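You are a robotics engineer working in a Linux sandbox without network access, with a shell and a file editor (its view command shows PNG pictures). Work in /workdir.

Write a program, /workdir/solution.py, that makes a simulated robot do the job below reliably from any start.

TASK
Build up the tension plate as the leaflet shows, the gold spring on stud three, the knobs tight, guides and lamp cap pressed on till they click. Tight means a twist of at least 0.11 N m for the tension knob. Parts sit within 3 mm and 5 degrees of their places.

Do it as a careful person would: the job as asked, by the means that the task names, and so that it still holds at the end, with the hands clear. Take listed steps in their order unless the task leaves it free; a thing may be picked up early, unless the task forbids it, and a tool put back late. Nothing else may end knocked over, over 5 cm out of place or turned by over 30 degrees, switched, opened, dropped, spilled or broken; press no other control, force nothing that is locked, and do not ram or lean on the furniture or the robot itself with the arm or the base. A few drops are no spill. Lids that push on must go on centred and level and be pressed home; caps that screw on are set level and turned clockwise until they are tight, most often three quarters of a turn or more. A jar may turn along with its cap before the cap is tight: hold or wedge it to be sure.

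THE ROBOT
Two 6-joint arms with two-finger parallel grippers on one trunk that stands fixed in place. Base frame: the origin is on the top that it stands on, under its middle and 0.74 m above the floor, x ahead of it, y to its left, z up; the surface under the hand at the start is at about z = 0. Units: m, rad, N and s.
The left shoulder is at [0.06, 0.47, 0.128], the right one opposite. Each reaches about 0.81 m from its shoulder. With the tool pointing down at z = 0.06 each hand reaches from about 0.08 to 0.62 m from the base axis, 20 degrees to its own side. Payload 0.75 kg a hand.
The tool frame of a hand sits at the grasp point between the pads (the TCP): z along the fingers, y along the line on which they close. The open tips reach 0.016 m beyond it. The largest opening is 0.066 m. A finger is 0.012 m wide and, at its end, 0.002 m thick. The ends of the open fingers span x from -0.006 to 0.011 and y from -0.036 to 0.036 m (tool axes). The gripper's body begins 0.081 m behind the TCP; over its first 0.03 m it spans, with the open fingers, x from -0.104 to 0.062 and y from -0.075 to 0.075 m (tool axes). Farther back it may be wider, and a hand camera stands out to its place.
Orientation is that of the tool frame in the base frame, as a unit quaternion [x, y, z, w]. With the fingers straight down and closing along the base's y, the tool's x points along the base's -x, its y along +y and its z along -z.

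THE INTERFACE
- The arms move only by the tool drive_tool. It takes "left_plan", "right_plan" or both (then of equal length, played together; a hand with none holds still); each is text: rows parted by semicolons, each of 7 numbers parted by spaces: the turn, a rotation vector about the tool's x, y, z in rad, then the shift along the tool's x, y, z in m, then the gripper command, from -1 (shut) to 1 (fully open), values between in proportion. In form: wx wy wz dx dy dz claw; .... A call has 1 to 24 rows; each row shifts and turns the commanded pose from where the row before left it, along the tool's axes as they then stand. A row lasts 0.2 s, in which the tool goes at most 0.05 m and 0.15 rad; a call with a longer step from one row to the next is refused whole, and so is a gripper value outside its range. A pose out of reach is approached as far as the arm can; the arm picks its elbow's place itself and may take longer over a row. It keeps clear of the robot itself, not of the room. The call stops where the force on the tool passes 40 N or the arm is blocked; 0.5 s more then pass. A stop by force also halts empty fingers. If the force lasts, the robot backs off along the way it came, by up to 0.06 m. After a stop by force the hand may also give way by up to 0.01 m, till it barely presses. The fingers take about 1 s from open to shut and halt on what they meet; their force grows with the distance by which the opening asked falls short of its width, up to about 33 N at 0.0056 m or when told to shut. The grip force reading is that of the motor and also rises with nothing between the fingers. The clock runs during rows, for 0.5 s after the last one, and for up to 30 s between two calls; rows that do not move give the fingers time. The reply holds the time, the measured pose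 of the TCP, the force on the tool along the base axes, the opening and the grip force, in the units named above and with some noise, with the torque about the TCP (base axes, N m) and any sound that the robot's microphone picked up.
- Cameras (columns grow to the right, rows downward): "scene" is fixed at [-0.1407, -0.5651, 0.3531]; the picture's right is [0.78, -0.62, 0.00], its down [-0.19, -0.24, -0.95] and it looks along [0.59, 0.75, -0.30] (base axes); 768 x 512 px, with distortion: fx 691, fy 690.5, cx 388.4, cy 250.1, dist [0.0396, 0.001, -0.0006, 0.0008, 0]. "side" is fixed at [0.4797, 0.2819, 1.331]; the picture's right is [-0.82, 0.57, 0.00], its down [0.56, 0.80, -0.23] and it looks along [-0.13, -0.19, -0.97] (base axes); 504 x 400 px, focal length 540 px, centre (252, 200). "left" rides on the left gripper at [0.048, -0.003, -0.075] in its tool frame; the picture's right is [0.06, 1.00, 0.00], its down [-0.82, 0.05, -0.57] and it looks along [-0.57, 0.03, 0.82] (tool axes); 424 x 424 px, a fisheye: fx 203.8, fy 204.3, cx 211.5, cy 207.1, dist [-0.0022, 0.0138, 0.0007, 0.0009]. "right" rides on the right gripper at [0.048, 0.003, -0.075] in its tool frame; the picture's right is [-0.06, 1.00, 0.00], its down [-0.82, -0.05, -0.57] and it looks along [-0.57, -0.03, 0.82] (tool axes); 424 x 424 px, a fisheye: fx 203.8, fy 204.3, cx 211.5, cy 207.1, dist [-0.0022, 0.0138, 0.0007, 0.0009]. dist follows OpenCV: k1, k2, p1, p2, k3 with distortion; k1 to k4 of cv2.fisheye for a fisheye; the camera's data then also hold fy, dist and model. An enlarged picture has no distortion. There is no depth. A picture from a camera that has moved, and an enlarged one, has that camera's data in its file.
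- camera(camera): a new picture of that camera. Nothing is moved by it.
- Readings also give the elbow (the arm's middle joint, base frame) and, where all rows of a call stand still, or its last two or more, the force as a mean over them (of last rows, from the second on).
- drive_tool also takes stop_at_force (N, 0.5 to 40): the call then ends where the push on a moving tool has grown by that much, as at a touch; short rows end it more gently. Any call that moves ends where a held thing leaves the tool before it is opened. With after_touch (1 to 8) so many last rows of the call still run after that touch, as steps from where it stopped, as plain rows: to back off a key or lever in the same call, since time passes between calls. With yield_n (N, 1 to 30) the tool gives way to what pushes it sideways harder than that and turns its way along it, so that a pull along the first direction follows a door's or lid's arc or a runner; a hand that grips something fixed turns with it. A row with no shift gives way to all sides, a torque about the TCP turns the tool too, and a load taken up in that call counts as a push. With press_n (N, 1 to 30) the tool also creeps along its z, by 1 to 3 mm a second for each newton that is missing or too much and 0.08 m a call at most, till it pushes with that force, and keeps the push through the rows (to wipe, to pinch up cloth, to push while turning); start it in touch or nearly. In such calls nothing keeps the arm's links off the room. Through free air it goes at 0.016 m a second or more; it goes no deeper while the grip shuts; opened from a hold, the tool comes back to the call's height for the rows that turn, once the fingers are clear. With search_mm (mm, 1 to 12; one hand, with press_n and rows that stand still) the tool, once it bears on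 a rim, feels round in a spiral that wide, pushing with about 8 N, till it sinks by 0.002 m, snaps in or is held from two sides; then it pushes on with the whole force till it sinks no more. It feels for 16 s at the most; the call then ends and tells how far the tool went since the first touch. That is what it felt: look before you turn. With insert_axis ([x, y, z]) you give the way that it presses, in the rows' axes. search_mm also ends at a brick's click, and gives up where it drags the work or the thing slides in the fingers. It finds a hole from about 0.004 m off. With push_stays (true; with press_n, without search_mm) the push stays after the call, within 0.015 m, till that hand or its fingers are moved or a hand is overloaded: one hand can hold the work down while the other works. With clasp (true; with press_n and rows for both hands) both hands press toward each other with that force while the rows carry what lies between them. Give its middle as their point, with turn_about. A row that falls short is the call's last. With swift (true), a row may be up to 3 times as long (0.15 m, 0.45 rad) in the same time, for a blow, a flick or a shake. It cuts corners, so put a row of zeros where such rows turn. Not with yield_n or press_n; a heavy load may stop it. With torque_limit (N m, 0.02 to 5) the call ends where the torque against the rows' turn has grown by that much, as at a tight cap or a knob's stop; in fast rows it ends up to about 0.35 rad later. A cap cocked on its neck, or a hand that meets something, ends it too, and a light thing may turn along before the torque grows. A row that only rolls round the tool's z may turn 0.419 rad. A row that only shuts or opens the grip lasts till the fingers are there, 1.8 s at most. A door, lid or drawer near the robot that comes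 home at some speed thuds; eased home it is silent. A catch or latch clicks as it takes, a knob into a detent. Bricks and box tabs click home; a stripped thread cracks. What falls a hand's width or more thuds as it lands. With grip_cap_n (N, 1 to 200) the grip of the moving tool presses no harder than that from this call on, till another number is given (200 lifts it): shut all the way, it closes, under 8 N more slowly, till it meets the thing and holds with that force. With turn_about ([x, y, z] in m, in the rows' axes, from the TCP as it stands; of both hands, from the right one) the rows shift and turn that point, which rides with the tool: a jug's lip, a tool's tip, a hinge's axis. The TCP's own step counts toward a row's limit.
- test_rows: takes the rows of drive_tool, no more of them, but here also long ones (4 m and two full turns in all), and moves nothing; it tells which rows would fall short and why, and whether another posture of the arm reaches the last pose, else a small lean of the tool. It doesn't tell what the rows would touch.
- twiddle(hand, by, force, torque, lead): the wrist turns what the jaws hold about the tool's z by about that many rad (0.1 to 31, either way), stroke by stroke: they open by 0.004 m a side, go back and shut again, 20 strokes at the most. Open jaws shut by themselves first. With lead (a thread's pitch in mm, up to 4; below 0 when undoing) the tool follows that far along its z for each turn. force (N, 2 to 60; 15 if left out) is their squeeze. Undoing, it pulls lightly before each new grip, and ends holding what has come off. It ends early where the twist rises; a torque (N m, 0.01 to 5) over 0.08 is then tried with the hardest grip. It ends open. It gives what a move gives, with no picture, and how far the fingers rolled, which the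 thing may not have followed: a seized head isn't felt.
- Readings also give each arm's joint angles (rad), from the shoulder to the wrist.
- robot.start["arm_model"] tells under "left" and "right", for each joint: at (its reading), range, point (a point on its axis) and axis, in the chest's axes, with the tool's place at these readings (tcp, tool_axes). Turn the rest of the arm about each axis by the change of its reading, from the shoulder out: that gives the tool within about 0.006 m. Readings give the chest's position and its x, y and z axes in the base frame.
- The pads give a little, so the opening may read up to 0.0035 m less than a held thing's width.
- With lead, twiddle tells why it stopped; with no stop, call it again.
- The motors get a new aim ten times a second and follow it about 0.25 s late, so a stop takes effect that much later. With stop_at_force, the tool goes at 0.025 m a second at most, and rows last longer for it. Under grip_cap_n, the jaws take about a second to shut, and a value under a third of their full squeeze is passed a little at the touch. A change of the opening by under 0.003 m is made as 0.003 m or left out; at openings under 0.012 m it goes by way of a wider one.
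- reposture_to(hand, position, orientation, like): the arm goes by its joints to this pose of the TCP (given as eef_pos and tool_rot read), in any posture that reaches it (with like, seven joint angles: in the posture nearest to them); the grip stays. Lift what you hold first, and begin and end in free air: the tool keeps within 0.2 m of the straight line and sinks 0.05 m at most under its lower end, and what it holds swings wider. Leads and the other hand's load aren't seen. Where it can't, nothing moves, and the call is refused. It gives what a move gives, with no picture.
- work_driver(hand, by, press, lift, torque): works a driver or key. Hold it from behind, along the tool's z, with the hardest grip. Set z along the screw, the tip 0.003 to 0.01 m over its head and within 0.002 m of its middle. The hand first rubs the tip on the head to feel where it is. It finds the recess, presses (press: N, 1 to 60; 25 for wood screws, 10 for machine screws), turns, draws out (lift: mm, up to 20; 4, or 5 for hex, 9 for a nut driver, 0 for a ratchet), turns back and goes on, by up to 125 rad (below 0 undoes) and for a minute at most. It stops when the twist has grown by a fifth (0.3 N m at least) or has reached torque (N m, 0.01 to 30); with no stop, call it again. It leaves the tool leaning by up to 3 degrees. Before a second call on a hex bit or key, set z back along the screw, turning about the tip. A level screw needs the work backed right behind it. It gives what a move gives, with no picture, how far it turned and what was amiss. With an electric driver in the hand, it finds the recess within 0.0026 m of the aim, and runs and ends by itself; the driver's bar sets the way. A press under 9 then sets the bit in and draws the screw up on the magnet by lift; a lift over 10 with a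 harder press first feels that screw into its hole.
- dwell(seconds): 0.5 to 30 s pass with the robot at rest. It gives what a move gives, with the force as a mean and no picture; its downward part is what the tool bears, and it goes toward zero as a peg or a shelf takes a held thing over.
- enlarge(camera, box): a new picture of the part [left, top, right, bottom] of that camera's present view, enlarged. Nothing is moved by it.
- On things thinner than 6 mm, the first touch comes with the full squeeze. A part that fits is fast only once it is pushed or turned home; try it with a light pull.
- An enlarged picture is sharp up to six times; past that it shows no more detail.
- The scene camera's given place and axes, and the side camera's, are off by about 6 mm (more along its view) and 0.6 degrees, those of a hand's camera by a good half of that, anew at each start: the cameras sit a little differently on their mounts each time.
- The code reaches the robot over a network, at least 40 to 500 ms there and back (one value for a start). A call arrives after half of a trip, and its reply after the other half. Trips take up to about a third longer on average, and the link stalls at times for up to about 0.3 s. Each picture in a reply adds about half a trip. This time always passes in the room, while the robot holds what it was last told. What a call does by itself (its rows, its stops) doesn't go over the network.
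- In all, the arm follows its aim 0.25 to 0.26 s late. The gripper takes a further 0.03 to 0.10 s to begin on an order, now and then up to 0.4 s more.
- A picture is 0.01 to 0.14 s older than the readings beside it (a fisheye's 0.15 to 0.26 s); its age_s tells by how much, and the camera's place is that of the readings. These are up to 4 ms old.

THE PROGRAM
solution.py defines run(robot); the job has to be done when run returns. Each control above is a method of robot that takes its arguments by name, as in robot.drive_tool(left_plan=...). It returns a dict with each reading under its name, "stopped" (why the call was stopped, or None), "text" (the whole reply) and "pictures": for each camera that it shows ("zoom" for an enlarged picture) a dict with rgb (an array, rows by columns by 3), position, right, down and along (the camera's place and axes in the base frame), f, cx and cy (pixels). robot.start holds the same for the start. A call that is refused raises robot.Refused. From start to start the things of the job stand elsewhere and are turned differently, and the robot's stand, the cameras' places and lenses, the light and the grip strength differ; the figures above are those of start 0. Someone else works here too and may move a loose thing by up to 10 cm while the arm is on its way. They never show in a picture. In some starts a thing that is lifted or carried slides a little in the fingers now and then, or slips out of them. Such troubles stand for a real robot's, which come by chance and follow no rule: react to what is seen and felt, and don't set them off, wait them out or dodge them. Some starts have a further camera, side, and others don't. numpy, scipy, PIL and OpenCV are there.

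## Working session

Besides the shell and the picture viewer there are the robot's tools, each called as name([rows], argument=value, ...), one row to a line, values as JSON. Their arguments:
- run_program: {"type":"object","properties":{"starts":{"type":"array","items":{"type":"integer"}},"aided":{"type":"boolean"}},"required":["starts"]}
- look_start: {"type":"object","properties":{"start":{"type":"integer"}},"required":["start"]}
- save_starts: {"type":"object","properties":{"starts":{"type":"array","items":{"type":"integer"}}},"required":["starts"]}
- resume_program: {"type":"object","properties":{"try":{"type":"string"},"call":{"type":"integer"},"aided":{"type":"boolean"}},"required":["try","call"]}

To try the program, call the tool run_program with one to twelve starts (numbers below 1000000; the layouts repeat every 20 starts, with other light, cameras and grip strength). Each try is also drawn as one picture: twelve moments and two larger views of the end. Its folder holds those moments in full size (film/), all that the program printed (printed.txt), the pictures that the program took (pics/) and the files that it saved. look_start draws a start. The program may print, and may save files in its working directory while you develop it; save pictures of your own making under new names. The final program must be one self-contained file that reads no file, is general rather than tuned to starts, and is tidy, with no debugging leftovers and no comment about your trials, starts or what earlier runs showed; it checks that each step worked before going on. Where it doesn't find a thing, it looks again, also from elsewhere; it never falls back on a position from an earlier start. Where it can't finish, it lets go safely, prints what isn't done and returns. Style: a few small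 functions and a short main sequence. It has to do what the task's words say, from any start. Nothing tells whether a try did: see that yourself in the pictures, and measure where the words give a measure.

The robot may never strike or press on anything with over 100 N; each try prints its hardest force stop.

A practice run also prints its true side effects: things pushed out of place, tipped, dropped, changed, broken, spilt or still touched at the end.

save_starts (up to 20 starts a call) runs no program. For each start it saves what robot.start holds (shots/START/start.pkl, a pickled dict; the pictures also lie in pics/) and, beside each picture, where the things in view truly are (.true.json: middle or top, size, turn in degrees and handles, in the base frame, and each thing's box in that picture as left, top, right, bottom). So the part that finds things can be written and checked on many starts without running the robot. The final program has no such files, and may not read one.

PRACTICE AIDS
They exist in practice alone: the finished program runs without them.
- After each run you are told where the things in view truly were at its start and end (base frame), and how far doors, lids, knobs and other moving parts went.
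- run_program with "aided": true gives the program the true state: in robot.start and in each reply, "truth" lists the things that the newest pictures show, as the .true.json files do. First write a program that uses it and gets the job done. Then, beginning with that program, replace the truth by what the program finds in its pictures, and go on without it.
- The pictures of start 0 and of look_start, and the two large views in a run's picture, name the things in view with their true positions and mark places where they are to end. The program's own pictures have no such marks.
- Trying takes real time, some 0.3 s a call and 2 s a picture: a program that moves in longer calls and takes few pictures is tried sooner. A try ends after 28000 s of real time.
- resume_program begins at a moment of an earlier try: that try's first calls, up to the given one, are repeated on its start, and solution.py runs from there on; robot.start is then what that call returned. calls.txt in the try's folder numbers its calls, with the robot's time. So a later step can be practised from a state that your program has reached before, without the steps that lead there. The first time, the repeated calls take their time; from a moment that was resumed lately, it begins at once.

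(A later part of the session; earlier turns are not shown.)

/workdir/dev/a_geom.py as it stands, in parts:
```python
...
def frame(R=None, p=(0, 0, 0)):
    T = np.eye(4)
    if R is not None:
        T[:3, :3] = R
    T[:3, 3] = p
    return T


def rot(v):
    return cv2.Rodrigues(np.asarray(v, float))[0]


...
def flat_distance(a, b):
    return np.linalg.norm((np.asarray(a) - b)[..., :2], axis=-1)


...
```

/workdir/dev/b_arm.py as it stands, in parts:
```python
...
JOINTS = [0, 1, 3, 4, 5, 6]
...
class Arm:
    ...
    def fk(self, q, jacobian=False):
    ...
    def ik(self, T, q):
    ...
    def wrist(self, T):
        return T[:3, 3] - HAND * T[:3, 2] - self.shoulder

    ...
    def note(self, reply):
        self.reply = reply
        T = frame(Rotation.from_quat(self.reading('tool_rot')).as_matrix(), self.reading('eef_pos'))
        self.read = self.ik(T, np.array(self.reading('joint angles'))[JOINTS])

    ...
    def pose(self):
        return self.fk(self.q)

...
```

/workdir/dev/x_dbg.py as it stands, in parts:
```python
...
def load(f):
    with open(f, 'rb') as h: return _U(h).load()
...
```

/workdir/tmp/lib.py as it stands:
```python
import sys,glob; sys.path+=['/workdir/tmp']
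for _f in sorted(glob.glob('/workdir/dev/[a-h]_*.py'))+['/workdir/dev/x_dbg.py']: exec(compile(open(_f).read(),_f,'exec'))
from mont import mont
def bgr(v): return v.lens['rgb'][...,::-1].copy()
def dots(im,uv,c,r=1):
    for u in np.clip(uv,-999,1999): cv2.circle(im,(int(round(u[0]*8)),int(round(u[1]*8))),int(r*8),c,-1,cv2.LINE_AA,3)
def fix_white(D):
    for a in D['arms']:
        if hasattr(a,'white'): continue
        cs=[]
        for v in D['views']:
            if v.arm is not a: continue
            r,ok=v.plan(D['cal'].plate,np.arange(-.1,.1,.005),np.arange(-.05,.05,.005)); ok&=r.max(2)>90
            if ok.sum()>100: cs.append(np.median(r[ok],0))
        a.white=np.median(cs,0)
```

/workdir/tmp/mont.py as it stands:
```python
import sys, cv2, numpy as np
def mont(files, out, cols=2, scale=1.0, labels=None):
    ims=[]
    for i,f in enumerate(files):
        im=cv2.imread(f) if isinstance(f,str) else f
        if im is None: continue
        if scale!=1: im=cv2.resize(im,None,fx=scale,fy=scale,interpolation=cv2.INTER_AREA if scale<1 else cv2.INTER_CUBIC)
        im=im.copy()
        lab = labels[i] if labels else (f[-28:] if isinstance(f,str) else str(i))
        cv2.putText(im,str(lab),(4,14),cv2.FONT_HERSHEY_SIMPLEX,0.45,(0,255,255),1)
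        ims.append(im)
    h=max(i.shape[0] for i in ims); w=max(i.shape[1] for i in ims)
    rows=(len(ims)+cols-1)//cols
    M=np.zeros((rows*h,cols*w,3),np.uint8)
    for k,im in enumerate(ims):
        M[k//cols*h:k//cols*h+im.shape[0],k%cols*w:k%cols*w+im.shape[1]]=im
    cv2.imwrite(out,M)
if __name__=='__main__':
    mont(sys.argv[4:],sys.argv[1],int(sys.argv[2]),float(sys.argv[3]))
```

```bash
cd /workdir && cut -c1-220 runs/014_start19/printed.txt | head -56; cat > tmp/t7.py <<'E'
exec(open('tmp/lib.py').read())
D=load('runs/014_start19/data.pkl')
H=[h for h in D['hand'] if h[1]!='shut']
mont([bgr(v) for _,_,v in H],'tmp/a.png',8,.45,[n[-6:]+' '+t for n,t,v in H])
mont([bgr(v) for _,_,v in D['multi']],'tmp/b.png',9,.4)
E
python3 tmp/t7.py
```

```text
felt washer [299.37 444.2   27.  ] [297.9  445.25  27.  ] 0.41935483870967744
   lower (0.1 -0.9 9.2) (0.1 0.1 5.6) (0.7 0.0 3.7) (0.5 0.2 0.8) (-0.4 0.4 -0.1)
at 320.0 tips [297.5  445.67  23.93] F [1.0, -0.2, 0.7] open 0.0399 grip 0.0 None []
shut 323.7 tips [296.67 445.76  23.22] F [0.1, -0.2, 4.7] open 0.0254 grip 10.3 None []
held [ 2.18 -0.51 14.22]
up 326.0 tips [290.49 446.71  47.38] F [0.3, 0.6, -1.6] open 0.0254 grip 9.3 None []
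plate [-0.11 -0.21 -0.2  -1.05  3.06  0.09] [0.84 0.84 0.11 0.73] [0.16 0.08 0.19 2.36 1.95 1.  ]
   lower (1.6 1.1 9.6) (0.6 0.0 8.1) (0.8 -0.3 6.4) (0.5 -0.2 3.9) (0.4 -0.1 2.0) (0.0 0.2 0.6)
gate 343.0 tips [322.74 137.73  70.92] F [0.3, 0.0, 1.3] open 0.0251 grip 9.6 None []
   lower (-0.1 0.2 38.2) (-0.2 -0.7 34.6) (-0.1 -0.2 18.3) (0.1 -0.4 12.5) (-0.1 -0.0 6.1) (0.1 -0.0 3.7) (-0.1 0.0 0.3)
down 353.7 tips [322.71 137.62  30.57] F [0.6, 0.1, 1.5] open 0.0251 grip 9.9 None []
open 356.1 tips [325.21 137.97  30.81] F [2.4, -0.8, 4.7] open 0.0356 grip 0.1 None []
tension disc [367.36 444.08  29.  ] [364.17 445.47  29.  ] 0.7033898305084746
   lower (0.4 -0.8 9.3) (-0.5 -0.3 5.8) (0.2 -0.4 3.4) (0.1 0.0 0.6) (-0.2 0.1 0.4) (-0.5 0.8 -0.8)
at 429.2 tips [363.63 446.31  23.73] F [-0.6, 0.0, 1.3] open 0.0459 grip 0.0 None []
shut 433.0 tips [364.23 446.83  23.46] F [0.3, -1.7, 4.8] open 0.03 grip 13.1 None []
held [ 3.46 -1.36 14.46]
up 435.2 tips [357.04 446.66  46.16] F [0.2, -0.1, -2.1] open 0.03 grip 12.7 None []
plate [-0.22 -0.06  0.1  -0.19  0.18  0.12] [0.8  0.86 0.04 0.78] [0.18 0.09 0.2  2.29 2.21 1.08]
   lower (2.1 0.7 10.2) (1.0 0.7 7.2) (-0.9 0.9 5.7) (-0.6 0.5 4.2) (-0.2 -0.2 3.2) (-0.8 -0.2 0.4)
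gate 451.8 tips [322.27 136.15  71.  ] F [-0.2, -0.8, 1.5] open 0.03 grip 12.2 None []
   lower (-0.2 -0.6 35.7) (0.5 -1.3 32.1) (-0.1 0.1 17.8) (0.4 -0.3 12.0) (-0.2 0.4 6.9) (0.7 -0.4 2.4) (0.1 -0.4 0.5) (-0.1 0.2 -0.7)
down 463.7 tips [323.01 136.62  32.67] F [0.1, -1.0, 0.9] open 0.03 grip 12.9 None []
open 466.2 tips [322.78 136.84  32.26] F [-0.1, -0.9, 0.2] open 0.0419 grip 0.0 None []
spring seat [440.61 443.83  29.  ] [431.13 446.74  29.  ] 0.4421052631578947
   lower (-0.8 0.2 9.3) (0.1 0.1 6.2) (0.3 0.2 3.2) (0.5 0.3 1.0) (0.2 0.2 -0.2)
at 546.0 tips [431.31 446.96  26.28] F [1.2, 0.9, 1.9] open 0.0399 grip 0.0 None []
shut 549.7 tips [431.05 447.4   24.78] F [1.5, -0.6, 2.6] open 0.0244 grip 12.6 None []
held [ 3.33 -0.66 15.78]
up 552.0 tips [424.46 447.66  45.36] F [0.4, 0.0, -1.8] open 0.0244 grip 12.5 None []
plate [ 0.18  0.09 -0.42 -0.65  0.46 -0.03] [0.82 0.89 0.11 0.78] [0.18 0.09 0.2  2.32 2.26 0.97]
   lower (2.5 1.2 11.5) (0.9 -0.5 7.1) (0.7 -0.2 5.7) (0.0 0.8 3.6) (-0.4 0.1 2.9) (0.2 -0.8 1.4)
gate 567.9 tips [322.97 135.46  72.89] F [0.3, 0.1, 1.6] open 0.0244 grip 12.5 None []
   lower (-0.5 -0.2 27.0) (0.2 -0.6 24.9) (0.3 -0.4 19.1) (0.5 -0.6 12.0) (0.3 -0.7 6.2) (0.4 -0.7 3.2) (0.4 -0.7 0.8) (0.4 -0.7 0.5) (0.4 -0.7 0.3)
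down 581.2 tips [323.32 135.66  42.54] F [2.5, -2.2, 10.0] open 0.0244 grip 12.5 None []
open 583.6 tips [321.11 139.68  39.07] F [-0.2, -0.5, 1.1] open 0.0356 grip 0.0 None []
silver spring [368.92  34.59  30.  ] [367.5   37.48  30.  ] 0.5344827586206896
   lower (0.5 0.4 5.7) (0.5 0.6 5.5) (1.1 -0.1 5.1) (1.5 -0.3 2.9) (0.9 0.6 -0.1)
at 650.8 tips [368.41  38.08  29.86] F [-0.3, 0.6, 0.1] open 0.0271 grip 0.0 None []
shut 654.6 tips [367.35  39.17  27.09] F [-0.4, 1.1, 1.9] open 0.0119 grip 10.3 None []
held [ 3.26 -1.71 22.09]
up 657.1 tips [364.75  43.18  40.47] F [0.4, -0.4, -1.1] open 0.0119 grip 10.0 None []
plate [ 0.04 -0.1   0.3   0.13  0.38  0.02] [0.81 0.97 0.32 0.76] [0.19 0.09 0.23 2.38 2.59 1.02]
   lower (-0.0 -1.1 11.7) (-0.4 -0.3 8.4) (0.3 0.3 5.7) (0.1 0.4 4.4) (0.4 0.6 2.0) (0.1 0.9 0.7)
gate 674.2 tips [322.72 137.44  78.73] F [0.7, -0.6, 0.0] open 0.0119 grip 10.3 None []
   lower (0.3 0.6 25.6) (1.1 -0.1 23.6) (1.4 -0.4 17.5) (1.1 0.4 11.7) (0.3 0.8 5.7) (0.3 0.9 2.8) (0.8 0.1 1.5) (0.0 -0.5 -0.3)
down 686.0 tips [322.76 136.07  49.99] F [-0.3, -0.9, 1.2] open 0.0119 grip 10.7 None []
open 688.5 tips [325.03 136.07  50.31] F [1.6, -0.2, 4.5] open 0.0228 grip 0.1 None []
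tension knob [441.42  34.09  30.5 ] [436.7   39.77  30.5 ] 0.5
   lower (-0.0 1.4 4.2) (0.1 1.4 5.6) (1.0 0.3 7.6) (2.9 -1.6 6.1) (1.3 0.7 -5.2)
at 759.0 tips [437.96  40.49  21.85] F [2.3, -4.0, -0.6] open 0.038 grip 0.1 None []
shut 762.4 tips [437.75  40.58  21.95] F [2.0, -1.8, 0.7] open 0.0221 grip 17.9 None []
held [ 4.45 -0.82 16.95]
up 764.7 tips [434.86  43.22  41.75] F [-0.1, -1.1, -1.0] open 0.0221 grip 17.9 None []
plate [ 0.19 -0.12 -0.26  0.13 -0.33 -0.33] [0.8  0.95 0.23 0.78] [0.2  0.09 0.22 2.32 2.69 1.01]
   lower (2.3 -0.3 10.7) (0.9 -0.0 7.8) (-0.3 1.2 4.8) (-1.4 0.6 4.8) (-1.1 0.1 1.4) (-1.0 -0.1 0.2)
```

View /workdir/tmp/a.png

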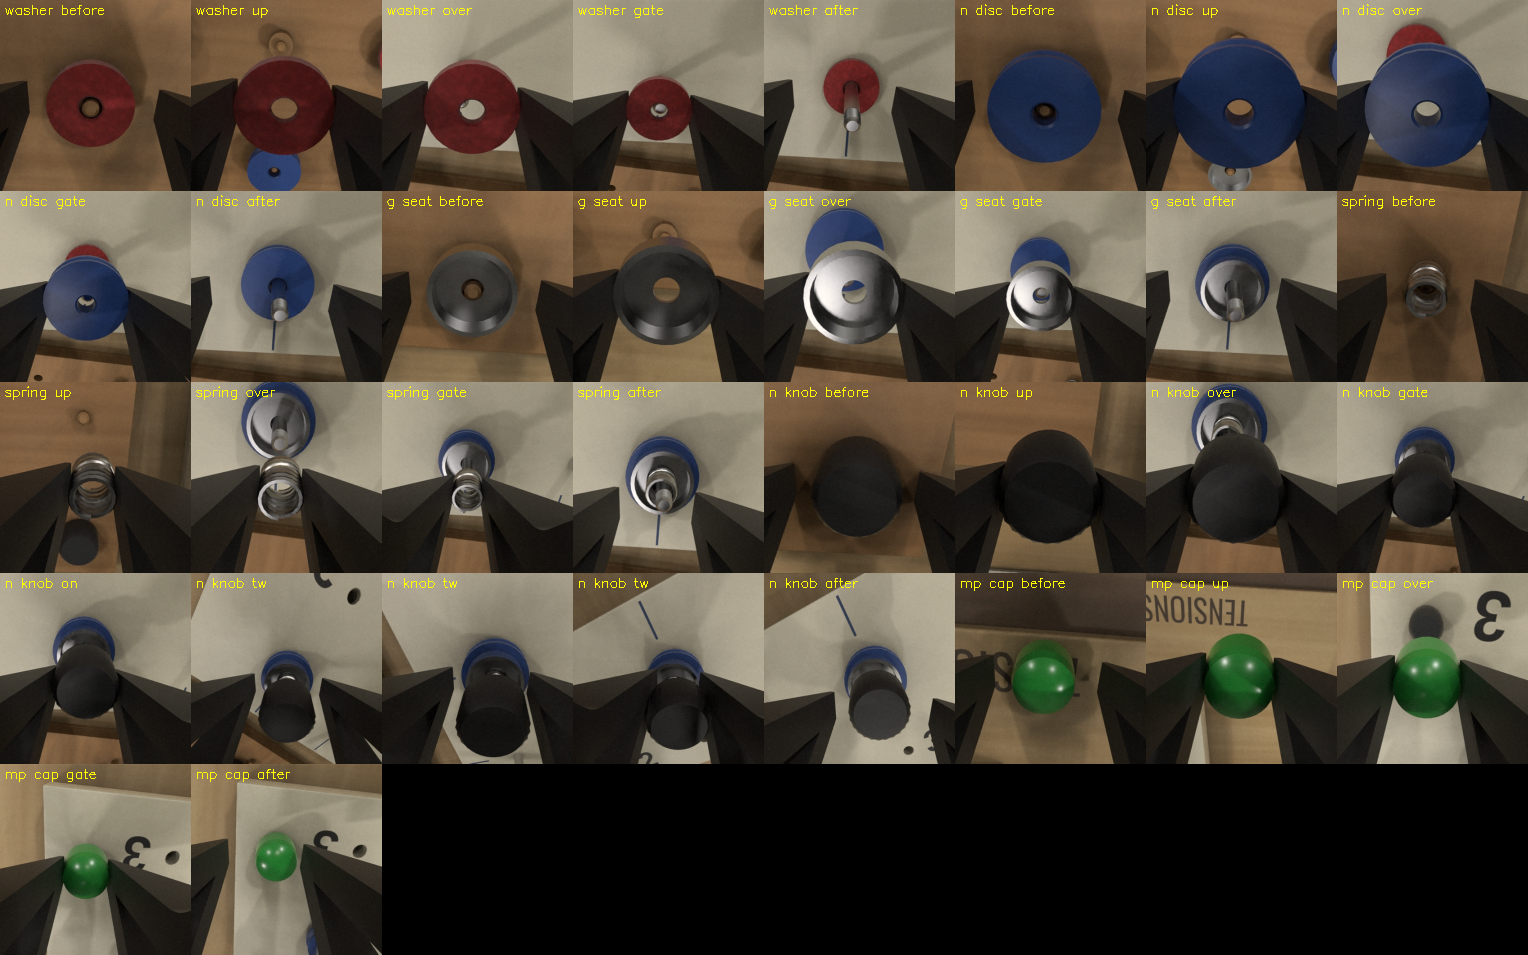

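```bash
cd /workdir && cat > tmp/t8.py <<'E'
exec(open('tmp/lib.py').read())
D=load('runs/014_start19/data.pkl'); a=D['arms'][0]; st=a.robot.start
L=pickle.load(open('runs/013_start19/log.pkl','rb'))[:82]+pickle.load(open('runs/014_start19/log.pkl','rb'))
C=a.home_tool.copy(); qc=a.home.copy()
lo,hi=map(float,sys.argv[1:3])
for n,name,kw,r in L:
    if name=='twiddle': break
    if name!='drive_tool' or 'left_plan' not in kw: continue
    rows=np.array([x.split() for x in kw['left_plan'].split(';')],float)
    for x in rows: C=C@frame(rot(x[:3]),x[3:6])
    q0=a.read; a.note(r); qc0=qc; qc=a.ik(C,a.read)
    if 'short' in r['text']: print('SHORT',r['t'])
    if lo<r['t']<hi: print(f"{r['t']:.0f} {len(rows):2d} dcmd",np.round((qc-qc0)*1e3,0),'dq',np.round((a.read-q0)*1e3,0),'lead',np.round((qc-a.read)*1e3,1),'dp',np.round((C[:3,3]-a.pose[:3,3]*0-a.fk(a.read)[:3,3])*1e3,1),r['left_ft_force'])
E
python3 tmp/t8.py 300 357; python3 tmp/t8.py 740 790
```

```text
300 12 dcmd [-141. -174.  251.  248. -204. -526.] dq [-145. -177.  253.  264. -203. -543.] lead [  3.8   4.2  -7.2 -33.2  -0.4  22.5] dp [-1.   2.7 -0.8] [-0.5, -0.9, 1.3]
306 22 dcmd [ 476.  601. -588. -658.  405.  757.] dq [ 466.  595. -576. -673.  393.  760.] lead [ 14.1  10.8 -18.7 -18.   11.5  19.2] dp [3.1 0.1 2.7] [-0.8, 0.3, -1.0]
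308  8 dcmd [ 110.  168.   -4. -126.  -71.  142.] dq [ 116.  170.  -27. -129.  -57.  151.] lead [  8.2   8.    4.4 -15.6  -2.    9.8] dp [-1.2  1.  -2.9] [0.2, 0.1, 0.2]
311  7 dcmd [-0. -0. -0.  0.  0. -0.] dq [ 0.  0.  6. -0. -6.  1.] lead [  7.8   7.6  -1.3 -15.5   4.2   9.1] dp [-0.4  1.  -1.3] [1.1, -0.1, 0.6]
313  4 dcmd [ -14.   67.   56.    5. -122.  -14.] dq [   2.   64.   53.    1. -121.   -6.] lead [ -7.9  11.    1.7 -10.7   3.7   1.1] dp [-1.8  3.9 -2.8] [0.4, 0.0, 0.1]
314  3 dcmd [ -5.  13.  11.  -1. -24.  -3.] dq [ -3.  15.  12.  -1. -27.   0.] lead [ -9.6   8.7   0.8 -11.    6.7  -2.3] dp [-1.9  4.3 -2.1] [0.2, -0.2, 0.9]
316  3 dcmd [ -2.   8.   6.  -1. -14.  -1.] dq [ -4.  10.   5.  -0. -13.  -3.] lead [ -8.    6.3   1.8 -11.2   6.2  -0.5] dp [-2.   4.  -1.7] [0.2, -0.7, 0.2]
317  3 dcmd [  0.   6.   5.  -0. -11.   1.] dq [ 0.  7.  1. -0. -8.  1.] lead [ -7.8   5.9   5.4 -11.4   3.1   0. ] dp [-2.8  4.  -2.4] [0.3, -0.7, 0.6]
318  3 dcmd [  0.   5.   6.  -0. -11.   1.] dq [ -2.   5.   7.   2. -14.  -2.] lead [ -5.7   6.1   4.4 -13.6   6.2   3.6] dp [-3.1  3.9 -2.2] [0.5, -0.4, 0.6]
320  3 dcmd [ 1.  1.  2. -0. -3.  1.] dq [-1.  1.  3.  0. -2. -0.] lead [ -4.5   6.3   3.6 -13.8   4.8   5. ] dp [-2.5  3.6 -2.1] [1.0, -0.2, 0.7]
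324  7 dcmd [ 0.  0. -0. -0.  0.  0.] dq [-2.  2.  1.  3.  1. -6.] lead [ -2.6   4.5   2.3 -16.5   4.1  10.6] dp [-1.7  3.5 -1.4] [0.1, -0.2, 4.7]
326  5 dcmd [ -1. -73. -51.   5. 124. -10.] dq [ -4. -65. -35.   3. 122.  -9.] lead [  0.1  -3.6 -13.9 -14.5   6.3  10. ] dp [4.4 2.  4.3] [0.3, 0.6, -1.6]
328  6 dcmd [   3. -109. -131.   -1.  241.    3.] dq [  -1. -109. -132.   -4.  244.    3.] lead [  5.   -3.2 -12.5 -12.3   3.4   9.7] dp [3.3 0.9 4.2] [-0.7, 1.4, -0.7]
333 20 dcmd [ 806.  633. -634.   -3.    3. -666.] dq [ 808.  618. -650.  -22.    9. -646.] lead [  2.5  12.    3.5   6.3  -2.9 -10.7] dp [-2.3 -0.7 -6.1] [0.0, 0.0, 0.8]
336  3 dcmd [ 9.  5.  3.  0. -7. 10.] dq [ 9.  9.  2.  0. -8.  1.] lead [ 3.   8.   4.5  6.4 -1.6 -1.8] dp [-2.8 -0.5 -4.6] [-0.1, 0.7, 0.1]
337  3 dcmd [ 3.  1.  3.  0. -5.  3.] dq [ 3.  1.  4. -0. -6.  5.] lead [ 2.8  8.4  4.2  6.7  0.2 -3.6] dp [-2.9 -0.2 -4.7] [-0.2, -0.9, 1.2]
339  3 dcmd [ 1.  2.  5. -0. -6.  1.] dq [ 0.  3.  1. -0. -4.  0.] lead [ 3.6  6.7  8.   6.8 -1.8 -2.8] dp [-3.6  0.2 -5. ] [0.7, 0.5, 0.8]
340  3 dcmd [ 1.  1.  7. -0. -8.  1.] dq [ 0.  3.  4.  0. -5.  1.] lead [ 4.   4.6 11.1  6.4 -4.8 -2.1] dp [-3.9  0.4 -5. ] [-0.2, 0.5, -0.2]
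342  3 dcmd [ 1.  1.  5. -0. -6.  1.] dq [ 0.  2.  4. -0. -6.  0.] lead [ 4.5  4.  12.   6.5 -5.1 -1.7] dp [-4.2  0.4 -5. ] [0.3, -0.5, 1.0]
343  3 dcmd [ 0.  1.  3. -0. -3.  1.] dq [ 0.  0.  5. -0. -5.  1.] lead [ 4.6  4.3 10.1  6.5 -3.5 -1.7] dp [-4.1  0.2 -4.6] [0.3, 0.0, 1.3]
345  3 dcmd [ 0.  4.  4. -0. -7.  1.] dq [  0.   1.   7.  -1. -10.   1.] lead [ 4.5  6.5  7.3  6.9 -0.9 -2.2] dp [-4.   0.  -4.7] [-0.4, 0.8, 0.5]
346  3 dcmd [ 0.  4.  4. -0. -9.  1.] dq [ 2.  8.  0. -2. -6.  3.] lead [ 2.3  2.8 11.4  8.5 -3.9 -4.9] dp [-3.8  0.9 -4.3] [-0.1, 0.2, 0.1]
348  3 dcmd [ -0.  21.  28.  -1. -49.   3.] dq [ -1.  19.  29.  -2. -50.   3.] lead [ 2.4  4.9  9.7  9.  -2.2 -5.4] dp [-4.   0.9 -4.7] [0.6, 0.4, 1.8]
350  3 dcmd [  0.   9.  10.  -0. -18.   1.] dq [  0.   9.   7.  -0. -16.   1.] lead [ 2.3  4.5 12.3  9.  -4.5 -5.5] dp [-4.2  1.3 -5.2] [-0.5, -0.2, 0.6]
351  3 dcmd [ -0.   9.  11.  -1. -19.   1.] dq [  0.   6.  15.  -2. -24.   1.] lead [ 1.9  7.5  8.1 10.1  0.6 -5.3] dp [-4.2  1.2 -5.3] [1.2, -0.6, 1.5]
352  3 dcmd [-0.  5.  4. -0. -9.  0.] dq [-0.  4.  3. -0. -7.  0.] lead [ 2.1  8.3  9.5 10.  -1.6 -5. ] dp [-4.3  1.3 -6. ] [1.5, -0.5, 1.0]
354  3 dcmd [ 0.  4.  4. -0. -8.  1.] dq [ 0.  7.  1.  1. -5. -1.] lead [ 2.4  5.1 12.   9.2 -4.7 -3. ] dp [-4.3  1.3 -5.3] [0.6, 0.1, 1.5]
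356  7 dcmd [ 0. -0.  0. -0. -0.  0.] dq [-6. -1. -0.  1. -6.  3.] lead [ 8.   5.7 12.   8.4  1.  -5.6] dp [-6.7  0.9 -5.5] [2.4, -0.8, 4.7]
744 22 dcmd [ -39.  315. -798.  724.  893. -264.] dq [ -32.  325. -793.  710.  896. -247.] lead [-6.5 -2.4 -1.5  7.2 -3.8 -6.1] dp [2.2 0.7 1.5] [-2.6, 2.8, -0.1]
747 12 dcmd [ -99.  365. -571.  266.  416. -152.] dq [-102.  377. -598.  268.  431. -157.] lead [ -3.5 -14.2  25.8   4.7 -19.3  -1.7] dp [0.9 0.6 0.4] [-3.1, 2.7, -0.6]
750  7 dcmd [-0. -0.  0.  0. -0.  0.] dq [ -0.   9. -16.  -0.   7.  -1.] lead [ -3.2 -23.3  42.1   4.7 -26.5  -1. ] dp [0.2 1.1 0.8] [-3.3, 2.7, -1.1]
752  5 dcmd [  -5.  -63.  182.   -4. -120.   -2.] dq [  -5.  -46.  195.    1. -132.    1.] lead [ -3.4 -39.7  28.6  -0.3 -14.1  -4.3] dp [ 1.3  1.5 14. ] [3.6, -3.9, -0.1]
753  3 dcmd [ 1.  2. -5.  0.  2.  1.] dq [-0.  0. -2.  0.  4. -0.] lead [ -2.2 -37.5  25.8  -0.3 -16.2  -3.1] dp [ 1.4  0.4 13.6] [0.4, -0.6, -1.1]
755  3 dcmd [  1.   5. -11.   0.   5.   1.] dq [ 0.  2. -9. -1.  8.  0.] lead [ -1.5 -34.3  24.1   1.  -19.2  -2.3] dp [ 1.4 -0.6 12.2] [-1.6, 1.1, -0.4]
756  3 dcmd [ 1.  6. -3.  0. -3.  1.] dq [-0. -1. -5.  1. -1. -1.] lead [  0.2 -27.4  26.4   0.  -21.2  -0.3] dp [ 0.4 -0.7  7.6] [-2.6, 2.9, -1.1]
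758  3 dcmd [  1.   0.  22.   0. -22.   2.] dq [  0.  -2.   9.  -1. -21.   1.] lead [  1.4 -24.8  38.8   0.8 -21.9   1.1] dp [-1.9  0.8  2.6] [2.0, -2.5, 0.0]
759  3 dcmd [  1. -11.  42.   0. -31.   3.] dq [ -0.  -5.  48.  -1. -35.  -0.] lead [  2.8 -31.   33.5   1.9 -17.5   4.2] dp [-2.3 -0.4  7.6] [2.3, -4.0, -0.6]
762  7 dcmd [-0.  0. -0. -0.  0. -0.] dq [ 0. -1.  2.  0. -1.  0.] lead [  2.7 -29.6  31.1   1.9 -16.5   4. ] dp [-2.1 -0.5  7.5] [2.0, -1.8, 0.7]
765  5 dcmd [ -0.  -9. -84.  -0.  92.  -4.] dq [  0.  -3. -60.   1.  83.   1.] lead [  2.3 -35.2   7.4   0.8  -7.1  -1.1] dp [ 0.3 -2.6 17.6] [-0.1, -1.1, -1.0]
767  6 dcmd [  -1.  -45. -137.    2.  136.    2.] dq [   1.  -40. -157.   -0.  148.   -3.] lead [  0.5 -40.3  26.7   3.2 -19.5   3.4] dp [-0.8 -0.5 14.7] [0.8, 0.0, -1.0]
773 24 dcmd [   67.  -568.  1085.   -11.  -474. -1410.] dq [   64.  -615.  1105.   -10.  -493. -1402.] lead [ 3.6  6.   6.3  2.4 -1.1 -4. ] dp [-2.6  0.2 -4.3] [0.6, 0.3, 0.8]
775  3 dcmd [  3.   8.  29.  -1. -37.   5.] dq [  0.  12.  24.  -1. -36.   1.] lead [ 6.1  2.3 11.   2.6 -2.  -0.2] dp [-4.2  0.5 -4.1] [0.1, -0.1, 0.8]
777  3 dcmd [  3.  -1.  11.  -0. -10.   3.] dq [  2.  -0.  11.  -0. -10.  -1.] lead [ 6.6  2.  11.   2.6 -1.4  4.5] dp [-4.5  0.5 -3.9] [0.2, 0.6, -0.5]
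778  3 dcmd [ 1.  1.  5. -0. -6.  1.] dq [ 0. -0. 11.  0. -9.  1.] lead [7.4 3.2 4.9 2.4 1.5 5.1] dp [-3.9 -0.6 -2.7] [0.8, -1.1, 0.4]
779  3 dcmd [ 1.  4. -2.  0. -1.  1.] dq [ 4.  1. -1. -2.  3.  3.] lead [ 4.5  5.7  4.1  4.1 -2.6  3.3] dp [-2.7 -0.9 -3.6] [-0.4, 0.6, 1.0]
781  3 dcmd [-1.  6.  1. -0. -7. -1.] dq [ 0.  7.  1.  0. -6.  0.] lead [ 3.3  4.5  3.7  3.7 -3.1  2.1] dp [-2.1 -0.7 -3. ] [0.2, -0.1, 0.7]
782  3 dcmd [-1.  2. -2. -0. -0. -1.] dq [-0.  3. -1.  0. -1. -0.] lead [ 2.1  3.1  3.   3.3 -2.9  1. ] dp [-1.5 -0.6 -2.2] [-0.3, 2.2, 0.4]
784  3 dcmd [-1.  2.  1. -0. -3. -1.] dq [ 0.  2. -0. -0. -4.  1.] lead [ 0.4  3.2  3.9  3.6 -2.1 -0.8] dp [-1.3  0.2 -2.4] [-0.2, 0.1, 0.0]
786  3 dcmd [-1.  2.  5. -0. -7. -1.] dq [-0. -0.  2.  1. -8. -0.] lead [-0.8  5.6  7.1  2.5 -1.4 -1.5] dp [-1.4  1.7 -4.3] [-0.1, -0.4, 1.4]
788  3 dcmd [ -2.   2.  11.  -0. -13.  -1.] dq [ -1.   1.   9.  -3. -13.   1.] lead [-1.6  6.2  9.9  5.3 -1.3 -3.3] dp [-2.2  2.4 -5.3] [0.3, -0.4, 2.7]
```

```bash
cd /workdir && cat > tmp/t9.py <<'E'
exec(open('tmp/lib.py').read())
D=load('runs/014_start19/data.pkl'); a=D['arms'][0]; st=a.robot.start
L=pickle.load(open('runs/013_start19/log.pkl','rb'))[:82]+pickle.load(open('runs/014_start19/log.pkl','rb'))
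C=a.home_tool.copy(); qc=a.home.copy(); R=[]
for n,name,kw,r in L:
    if name=='twiddle': break
    if name!='drive_tool' or 'left_plan' not in kw: continue
    rows=np.array([x.split() for x in kw['left_plan'].split(';')],float)
    for x in rows: C=C@frame(rot(x[:3]),x[3:6])
    q0=a.read; a.note(r); qc0=qc; qc=a.ik(C,a.read); qr=np.array(r['left_joint angles'])[JOINTS]
    T=a.fk(a.read)
    R.append((r['t'],np.linalg.norm(a.wrist(T)),flat_distance(T[:3,3],a.shoulder),*(a.read-qr)*1e3,*(qc-a.read)*1e3,*(qc-qc0)*1e3,*(T[:3,3]-a.fk(qr)[:3,3])*1e3))
    if r['stopped']: break
R=np.array(R)
from plot import panel,grid
import inspect; print(inspect.signature(panel))
for i in np.argsort(R[:,1])[::4]: print(np.round(R[i,:3],3),'q-qr',R[i,3:9].round(1),'lead',R[i,[10,11,13]].round(0),'dcmd',R[i,[16,17,19]].round(0),'dp',R[i,21:].round(1))
E
python3 tmp/t9.py
```

```text
(series, title='', W=480, H=300, line=True, eq=False, lim=None)
[300.2    0.12   0.18] q-qr [-1.4  0.3  0.5  2.5  1.1 -2.7] lead [ 4. -7. -0.] dcmd [-174.  251. -204.] dp [-0.  -0.2 -0.1]
[380.7    0.24   0.26] q-qr [-0.8  0.1 -0.3  0.   1.3  0.1] lead [ -9.   7. -11.] dcmd [-664.  687. -644.] dp [-0.1  0.1  0. ]
[323.7    0.27   0.23] q-qr [ 0.1 -0.2  0.7  0.3  0.1 -1.9] lead [5. 2. 4.] dcmd [ 0. -0.  0.] dp [-0.3 -0.1 -0.1]
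[315.7    0.27   0.23] q-qr [-0.8 -0.9  0.4 -0.9 -0.2  0.9] lead [6. 2. 6.] dcmd [  8.   6. -14.] dp [0.  0.3 0.1]
[264.8    0.28   0.21] q-qr [ 0.7  0.  -0.8 -1.1 -0.3  0. ] lead [ 11. -15.   6.] dcmd [ 400. -404.  431.] dp [ 0.3 -0.   0.3]
[501.9    0.29   0.33] q-qr [ 0.1 -0.6  0.5 -0.1 -0.3 -1.1] lead [-9.  2.  1.] dcmd [-151.  105.  -83.] dp [-0.1 -0.   0. ]
[496.1    0.32   0.35] q-qr [-0.6  0.5  1.1  0.4 -0.4 -1.1] lead [ 7. -4.  4.] dcmd [ -29.  147. -215.] dp [-0.3  0.2 -0.5]
[39.2   0.32  0.21] q-qr [ 2.1 -0.3 -0.1 -0.8  0.3  1.3] lead [ 5. -5.  7.] dcmd [-245.  351. -308.] dp [-0.1 -0.3  0.1]
[427.9    0.33   0.3 ] q-qr [-0.7  0.7  0.7 -0.9 -0.3  1.1] lead [ 6.  4. -2.] dcmd [ 1.  1. -2.] dp [-0.2  0.4 -0.4]
[422.3    0.33   0.3 ] q-qr [ 0.4  0.6  0.1  0.1  2.4 -0.6] lead [ 5.  6. -1.] dcmd [ 16.   7. -23.] dp [-0.6 -0.1 -0.2]
[516.4    0.34   0.35] q-qr [-1.2  1.1  1.   2.4  0.3 -1.4] lead [ 3. -2. -1.] dcmd [178. -49. 135.] dp [-0.2  0.1 -0.4]
[75.8   0.35  0.28] q-qr [-0.2 -0.4  1.2 -0.8 -1.3 -0.9] lead [-9.  6. -3.] dcmd [-293.  489. -272.] dp [-0.1  0.2 -0.3]
[368.9    0.36   0.29] q-qr [ 0.8 -1.   1.3 -1.7 -0.9 -1.2] lead [11.  7.  1.] dcmd [ 17. 101. -66.] dp [-0.1  0.1  0. ]
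[247.     0.36   0.26] q-qr [-0.6  0.3  0.1  1.4 -0.3  0.5] lead [ 6.  7. -6.] dcmd [ 375.  193. -299.] dp [ 0.  -0.1 -0.1]
[90.2   0.38  0.25] q-qr [-2.7  0.2 -1.3  3.   1.1 -2.8] lead [  5. -12.  -3.] dcmd [ 281. -147.  -35.] dp [0.2 0.1 0.5]
[366.5    0.38   0.3 ] q-qr [ 0.4 -0.3  1.1  0.9 -0.2 -0.3] lead [-10.  11.  -2.] dcmd [-337.  350.  135.] dp [-0.4 -0.1 -0.2]
[546.     0.4    0.37] q-qr [ 0.4 -0.2 -0.1  0.2 -0.2  0.8] lead [ 1. 10. -6.] dcmd [ 1.  3. -4.] dp [ 0.1 -0.2  0.1]
[540.2    0.4    0.37] q-qr [ 0.3  0.5  0.7  1.  -1.8 -0.9] lead [ 2.  8. -7.] dcmd [ 10.   1. -11.] dp [ 0.  -0.3 -0.4]
[617.6    0.4    0.48] q-qr [-0.8  0.1  1.3 -1.2 -1.8  2.7] lead [-17.   3.  -4.] dcmd [-100.  137. -115.] dp [ 0.3  0.3 -0.3]
[4.1  0.41 0.24] q-qr [ 1.2 -0.4  0.6 -0.6  0.8  1.4] lead [-8.  5. -2.] dcmd [-587.  519.   45.] dp [-0.3 -0.1 -0.1]
[534.1    0.41   0.38] q-qr [ 0.8 -1.3  2.6  0.2 -1.9  1.4] lead [ 2.  8. -1.] dcmd [  66.   57. -107.] dp [-0.4 -0.3 -0.2]
[611.9    0.43   0.49] q-qr [-0.9  0.8 -0.9 -1.   1.6 -1.5] lead [ 2.  8. -3.] dcmd [-110.  283. -390.] dp [ 0.5  0.3 -0.2]
[353.7    0.44   0.42] q-qr [-1.3  0.5  1.9  0.2 -0.8 -2.1] lead [ 5. 12. -5.] dcmd [ 4.  4. -8.] dp [ 0.1  0.8 -0.7]
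[581.2    0.45   0.42] q-qr [ 0.1  0.2  1.2 -0.2  0.1 -0.2] lead [ 4. 21. -0.] dcmd [-1.  3. -2.] dp [-0.2  0.4 -0.4]
[579.8    0.45   0.42] q-qr [-0.1  1.1 -0.9  0.3  2.3 -0.7] lead [ 4. 19. -1.] dcmd [-0.  4. -3.] dp [-0.1  0.2 -0.2]
[463.7    0.45   0.42] q-qr [-1.4  0.2 -0.8  1.   0.8  0.4] lead [ 1. 12. -4.] dcmd [ 0.  2. -2.] dp [0.4 0.2 0.1]
[576.9    0.45   0.42] q-qr [ 0.5  0.7 -0.1 -1.1  0.2 -0.3] lead [ 6. 16. -2.] dcmd [  3.   7. -10.] dp [-0.   0.  -0.3]
[349.5    0.45   0.42] q-qr [ 0.6  0.8  0.1 -0.6 -0.2 -2.1] lead [ 4. 12. -4.] dcmd [  9.  10. -18.] dp [-0.1 -0.1 -0.3]
[348.     0.45   0.42] q-qr [ 0.4 -1.4  2.1 -0.1 -0.2 -1.5] lead [ 5. 10. -2.] dcmd [ 21.  28. -49.] dp [-0.4  0.4  0. ]
[572.6    0.45   0.42] q-qr [-1.   0.3 -0.9  0.9  0.8 -1.9] lead [9. 9. 0.] dcmd [  7.  14. -21.] dp [0.3 0.1 0.1]
[778.     0.45   0.42] q-qr [-1.3 -0.9  1.7  0.5 -1.5 -0.5] lead [3. 5. 1.] dcmd [ 1.  5. -6.] dp [ 0.2  0.4 -0.1]
[779.4    0.45   0.42] q-qr [ 0.3  0.2  0.2 -1.1  1.4  0.2] lead [ 6.  4. -3.] dcmd [ 4. -2. -1.] dp [-0.1  0.3 -0.1]
[571.2    0.45   0.42] q-qr [ 0.  -0.1  0.6 -0.2  0.1 -0.4] lead [7. 8. 1.] dcmd [ 4.  5. -8.] dp [-0.1  0.2 -0.1]
[776.6    0.46   0.42] q-qr [-1.7 -0.4  0.3  0.4 -1.6 -1.4] lead [ 2. 11. -1.] dcmd [ -1.  11. -10.] dp [0.6 0.2 0.1]
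[346.3    0.46   0.42] q-qr [ 0.9  0.5 -1.3 -0.4 -0.8  0.2] lead [ 3. 11. -4.] dcmd [ 4.  4. -9.] dp [ 0.1 -0.6  0.1]
[669.9    0.46   0.42] q-qr [-0.2 -0.5  0.4  0.9  1.9 -0.6] lead [ 1. 12. -8.] dcmd [ 3.  5. -7.] dp [-0.3  0.3  0.1]
[133.9    0.46   0.42] q-qr [ 0.2  0.7 -0.1 -0.8  1.1  0.8] lead [-10.  -3.   0.] dcmd [-122.  161. -235.] dp [-0.2  0.1 -0.3]
[451.8    0.46   0.42] q-qr [-0.3 -1.1  1.  -0.8 -0.9  1.4] lead [ 6.  5. -3.] dcmd [ 3.  4. -7.] dp [0.2 0.2 0.2]
[565.     0.46   0.42] q-qr [-0.4 -0.1 -0.3  1.5 -0.5 -0.5] lead [ 2.  9. -4.] dcmd [ 1.  5. -6.] dp [ 0.  -0.2  0.1]
[448.9    0.46   0.42] q-qr [ 0.2 -0.7  1.6 -0.3 -2.  -1.1] lead [ 4.  6. -3.] dcmd [ 5. -1. -4.] dp [-0.1 -0.  -0.1]
[340.2    0.46   0.42] q-qr [-1.   0.   0.9  0.1 -0.1 -0.3] lead [ 5. 11. -5.] dcmd [ 1.  7. -8.] dp [ 0.2  0.4 -0.3]
[337.3    0.46   0.42] q-qr [-1.4 -1.5  3.2 -0.1 -2.9  0.7] lead [8. 4. 0.] dcmd [ 1.  3. -5.] dp [ 0.3  0.7 -0.3]
[333.4    0.46   0.42] q-qr [-0.5 -1.3  0.8 -0.3 -0.3 -0.2] lead [12.  3. -3.] dcmd [ 633. -634.    3.] dp [0.1 0.3 0.3]
[772.8    0.46   0.42] q-qr [-0.1 -0.3  0.5  1.2  0.  -0.9] lead [ 6.  6. -1.] dcmd [-568. 1085. -474.] dp [-0.2  0.  -0. ]
[46.5   0.47  0.41] q-qr [ 1.3  0.8 -2.3  0.   2.8  0.5] lead [  7. -10.  -3.] dcmd [ 212. -249.   67.] dp [-0.3 -0.5  0.4]
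[407.     0.5    0.35] q-qr [0.6 0.5 1.  0.6 0.4 2.1] lead [ 6. -0.  7.] dcmd [ 83. -17. -10.] dp [-0.3 -0.4 -0.3]
[53.8   0.52  0.45] q-qr [ 0.8 -2.   2.1 -2.3 -0.6 -0.1] lead [ 3. -8. -1.] dcmd [ 568. -657.  147.] dp [-0.1  0.4  0.4]
[650.8    0.54   0.52] q-qr [-0.5 -0.5  0.  -0.8 -1.   2.5] lead [-2. 17. -9.] dcmd [ -0.  10. -10.] dp [0.5 0.1 0.3]
[648.     0.55   0.53] q-qr [-0.4 -0.4 -0.4 -0.2  1.   1.6] lead [-3. 14. -7.] dcmd [ 3.  3. -6.] dp [0.2 0.2 0.3]
[643.5    0.55   0.53] q-qr [ 0.  -0.4  0.4 -0.2  0.5  1.1] lead [ -2.  20. -15.] dcmd [  7.  43. -64.] dp [-0.1  0.2  0.1]
[64.2   0.56  0.43] q-qr [-0.1 -0.9  0.2 -0.1  0.6 -1.7] lead [ 4.  7. -1.] dcmd [ 33.  31. 419.] dp [-0.1  0.2  0.4]
[698.9    0.58   0.57] q-qr [ 1.   0.3  0.  -0.   0.5 -0.6] lead [-12.  34. -27.] dcmd [ 462. -777.  177.] dp [-0.5 -0.3 -0.2]
[759.     0.59   0.57] q-qr [-1.4 -1.3  1.5 -1.2 -1.2 -0.8] lead [-31.  33. -17.] dcmd [-11.  42. -31.] dp [0.8 0.6 0.3]
[754.8    0.59   0.56] q-qr [-0.9  0.1 -1.4 -0.4  2.3 -0.6] lead [-34.  24. -19.] dcmd [  5. -11.   5.] dp [0.3 0.5 0.4]
[710.7    0.6    0.57] q-qr [-0.5 -2.3  3.9 -0.6 -2.   2.8] lead [-23.  40. -22.] dcmd [ 154. -227.  209.] dp [0.3 0.3 0.3]
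```

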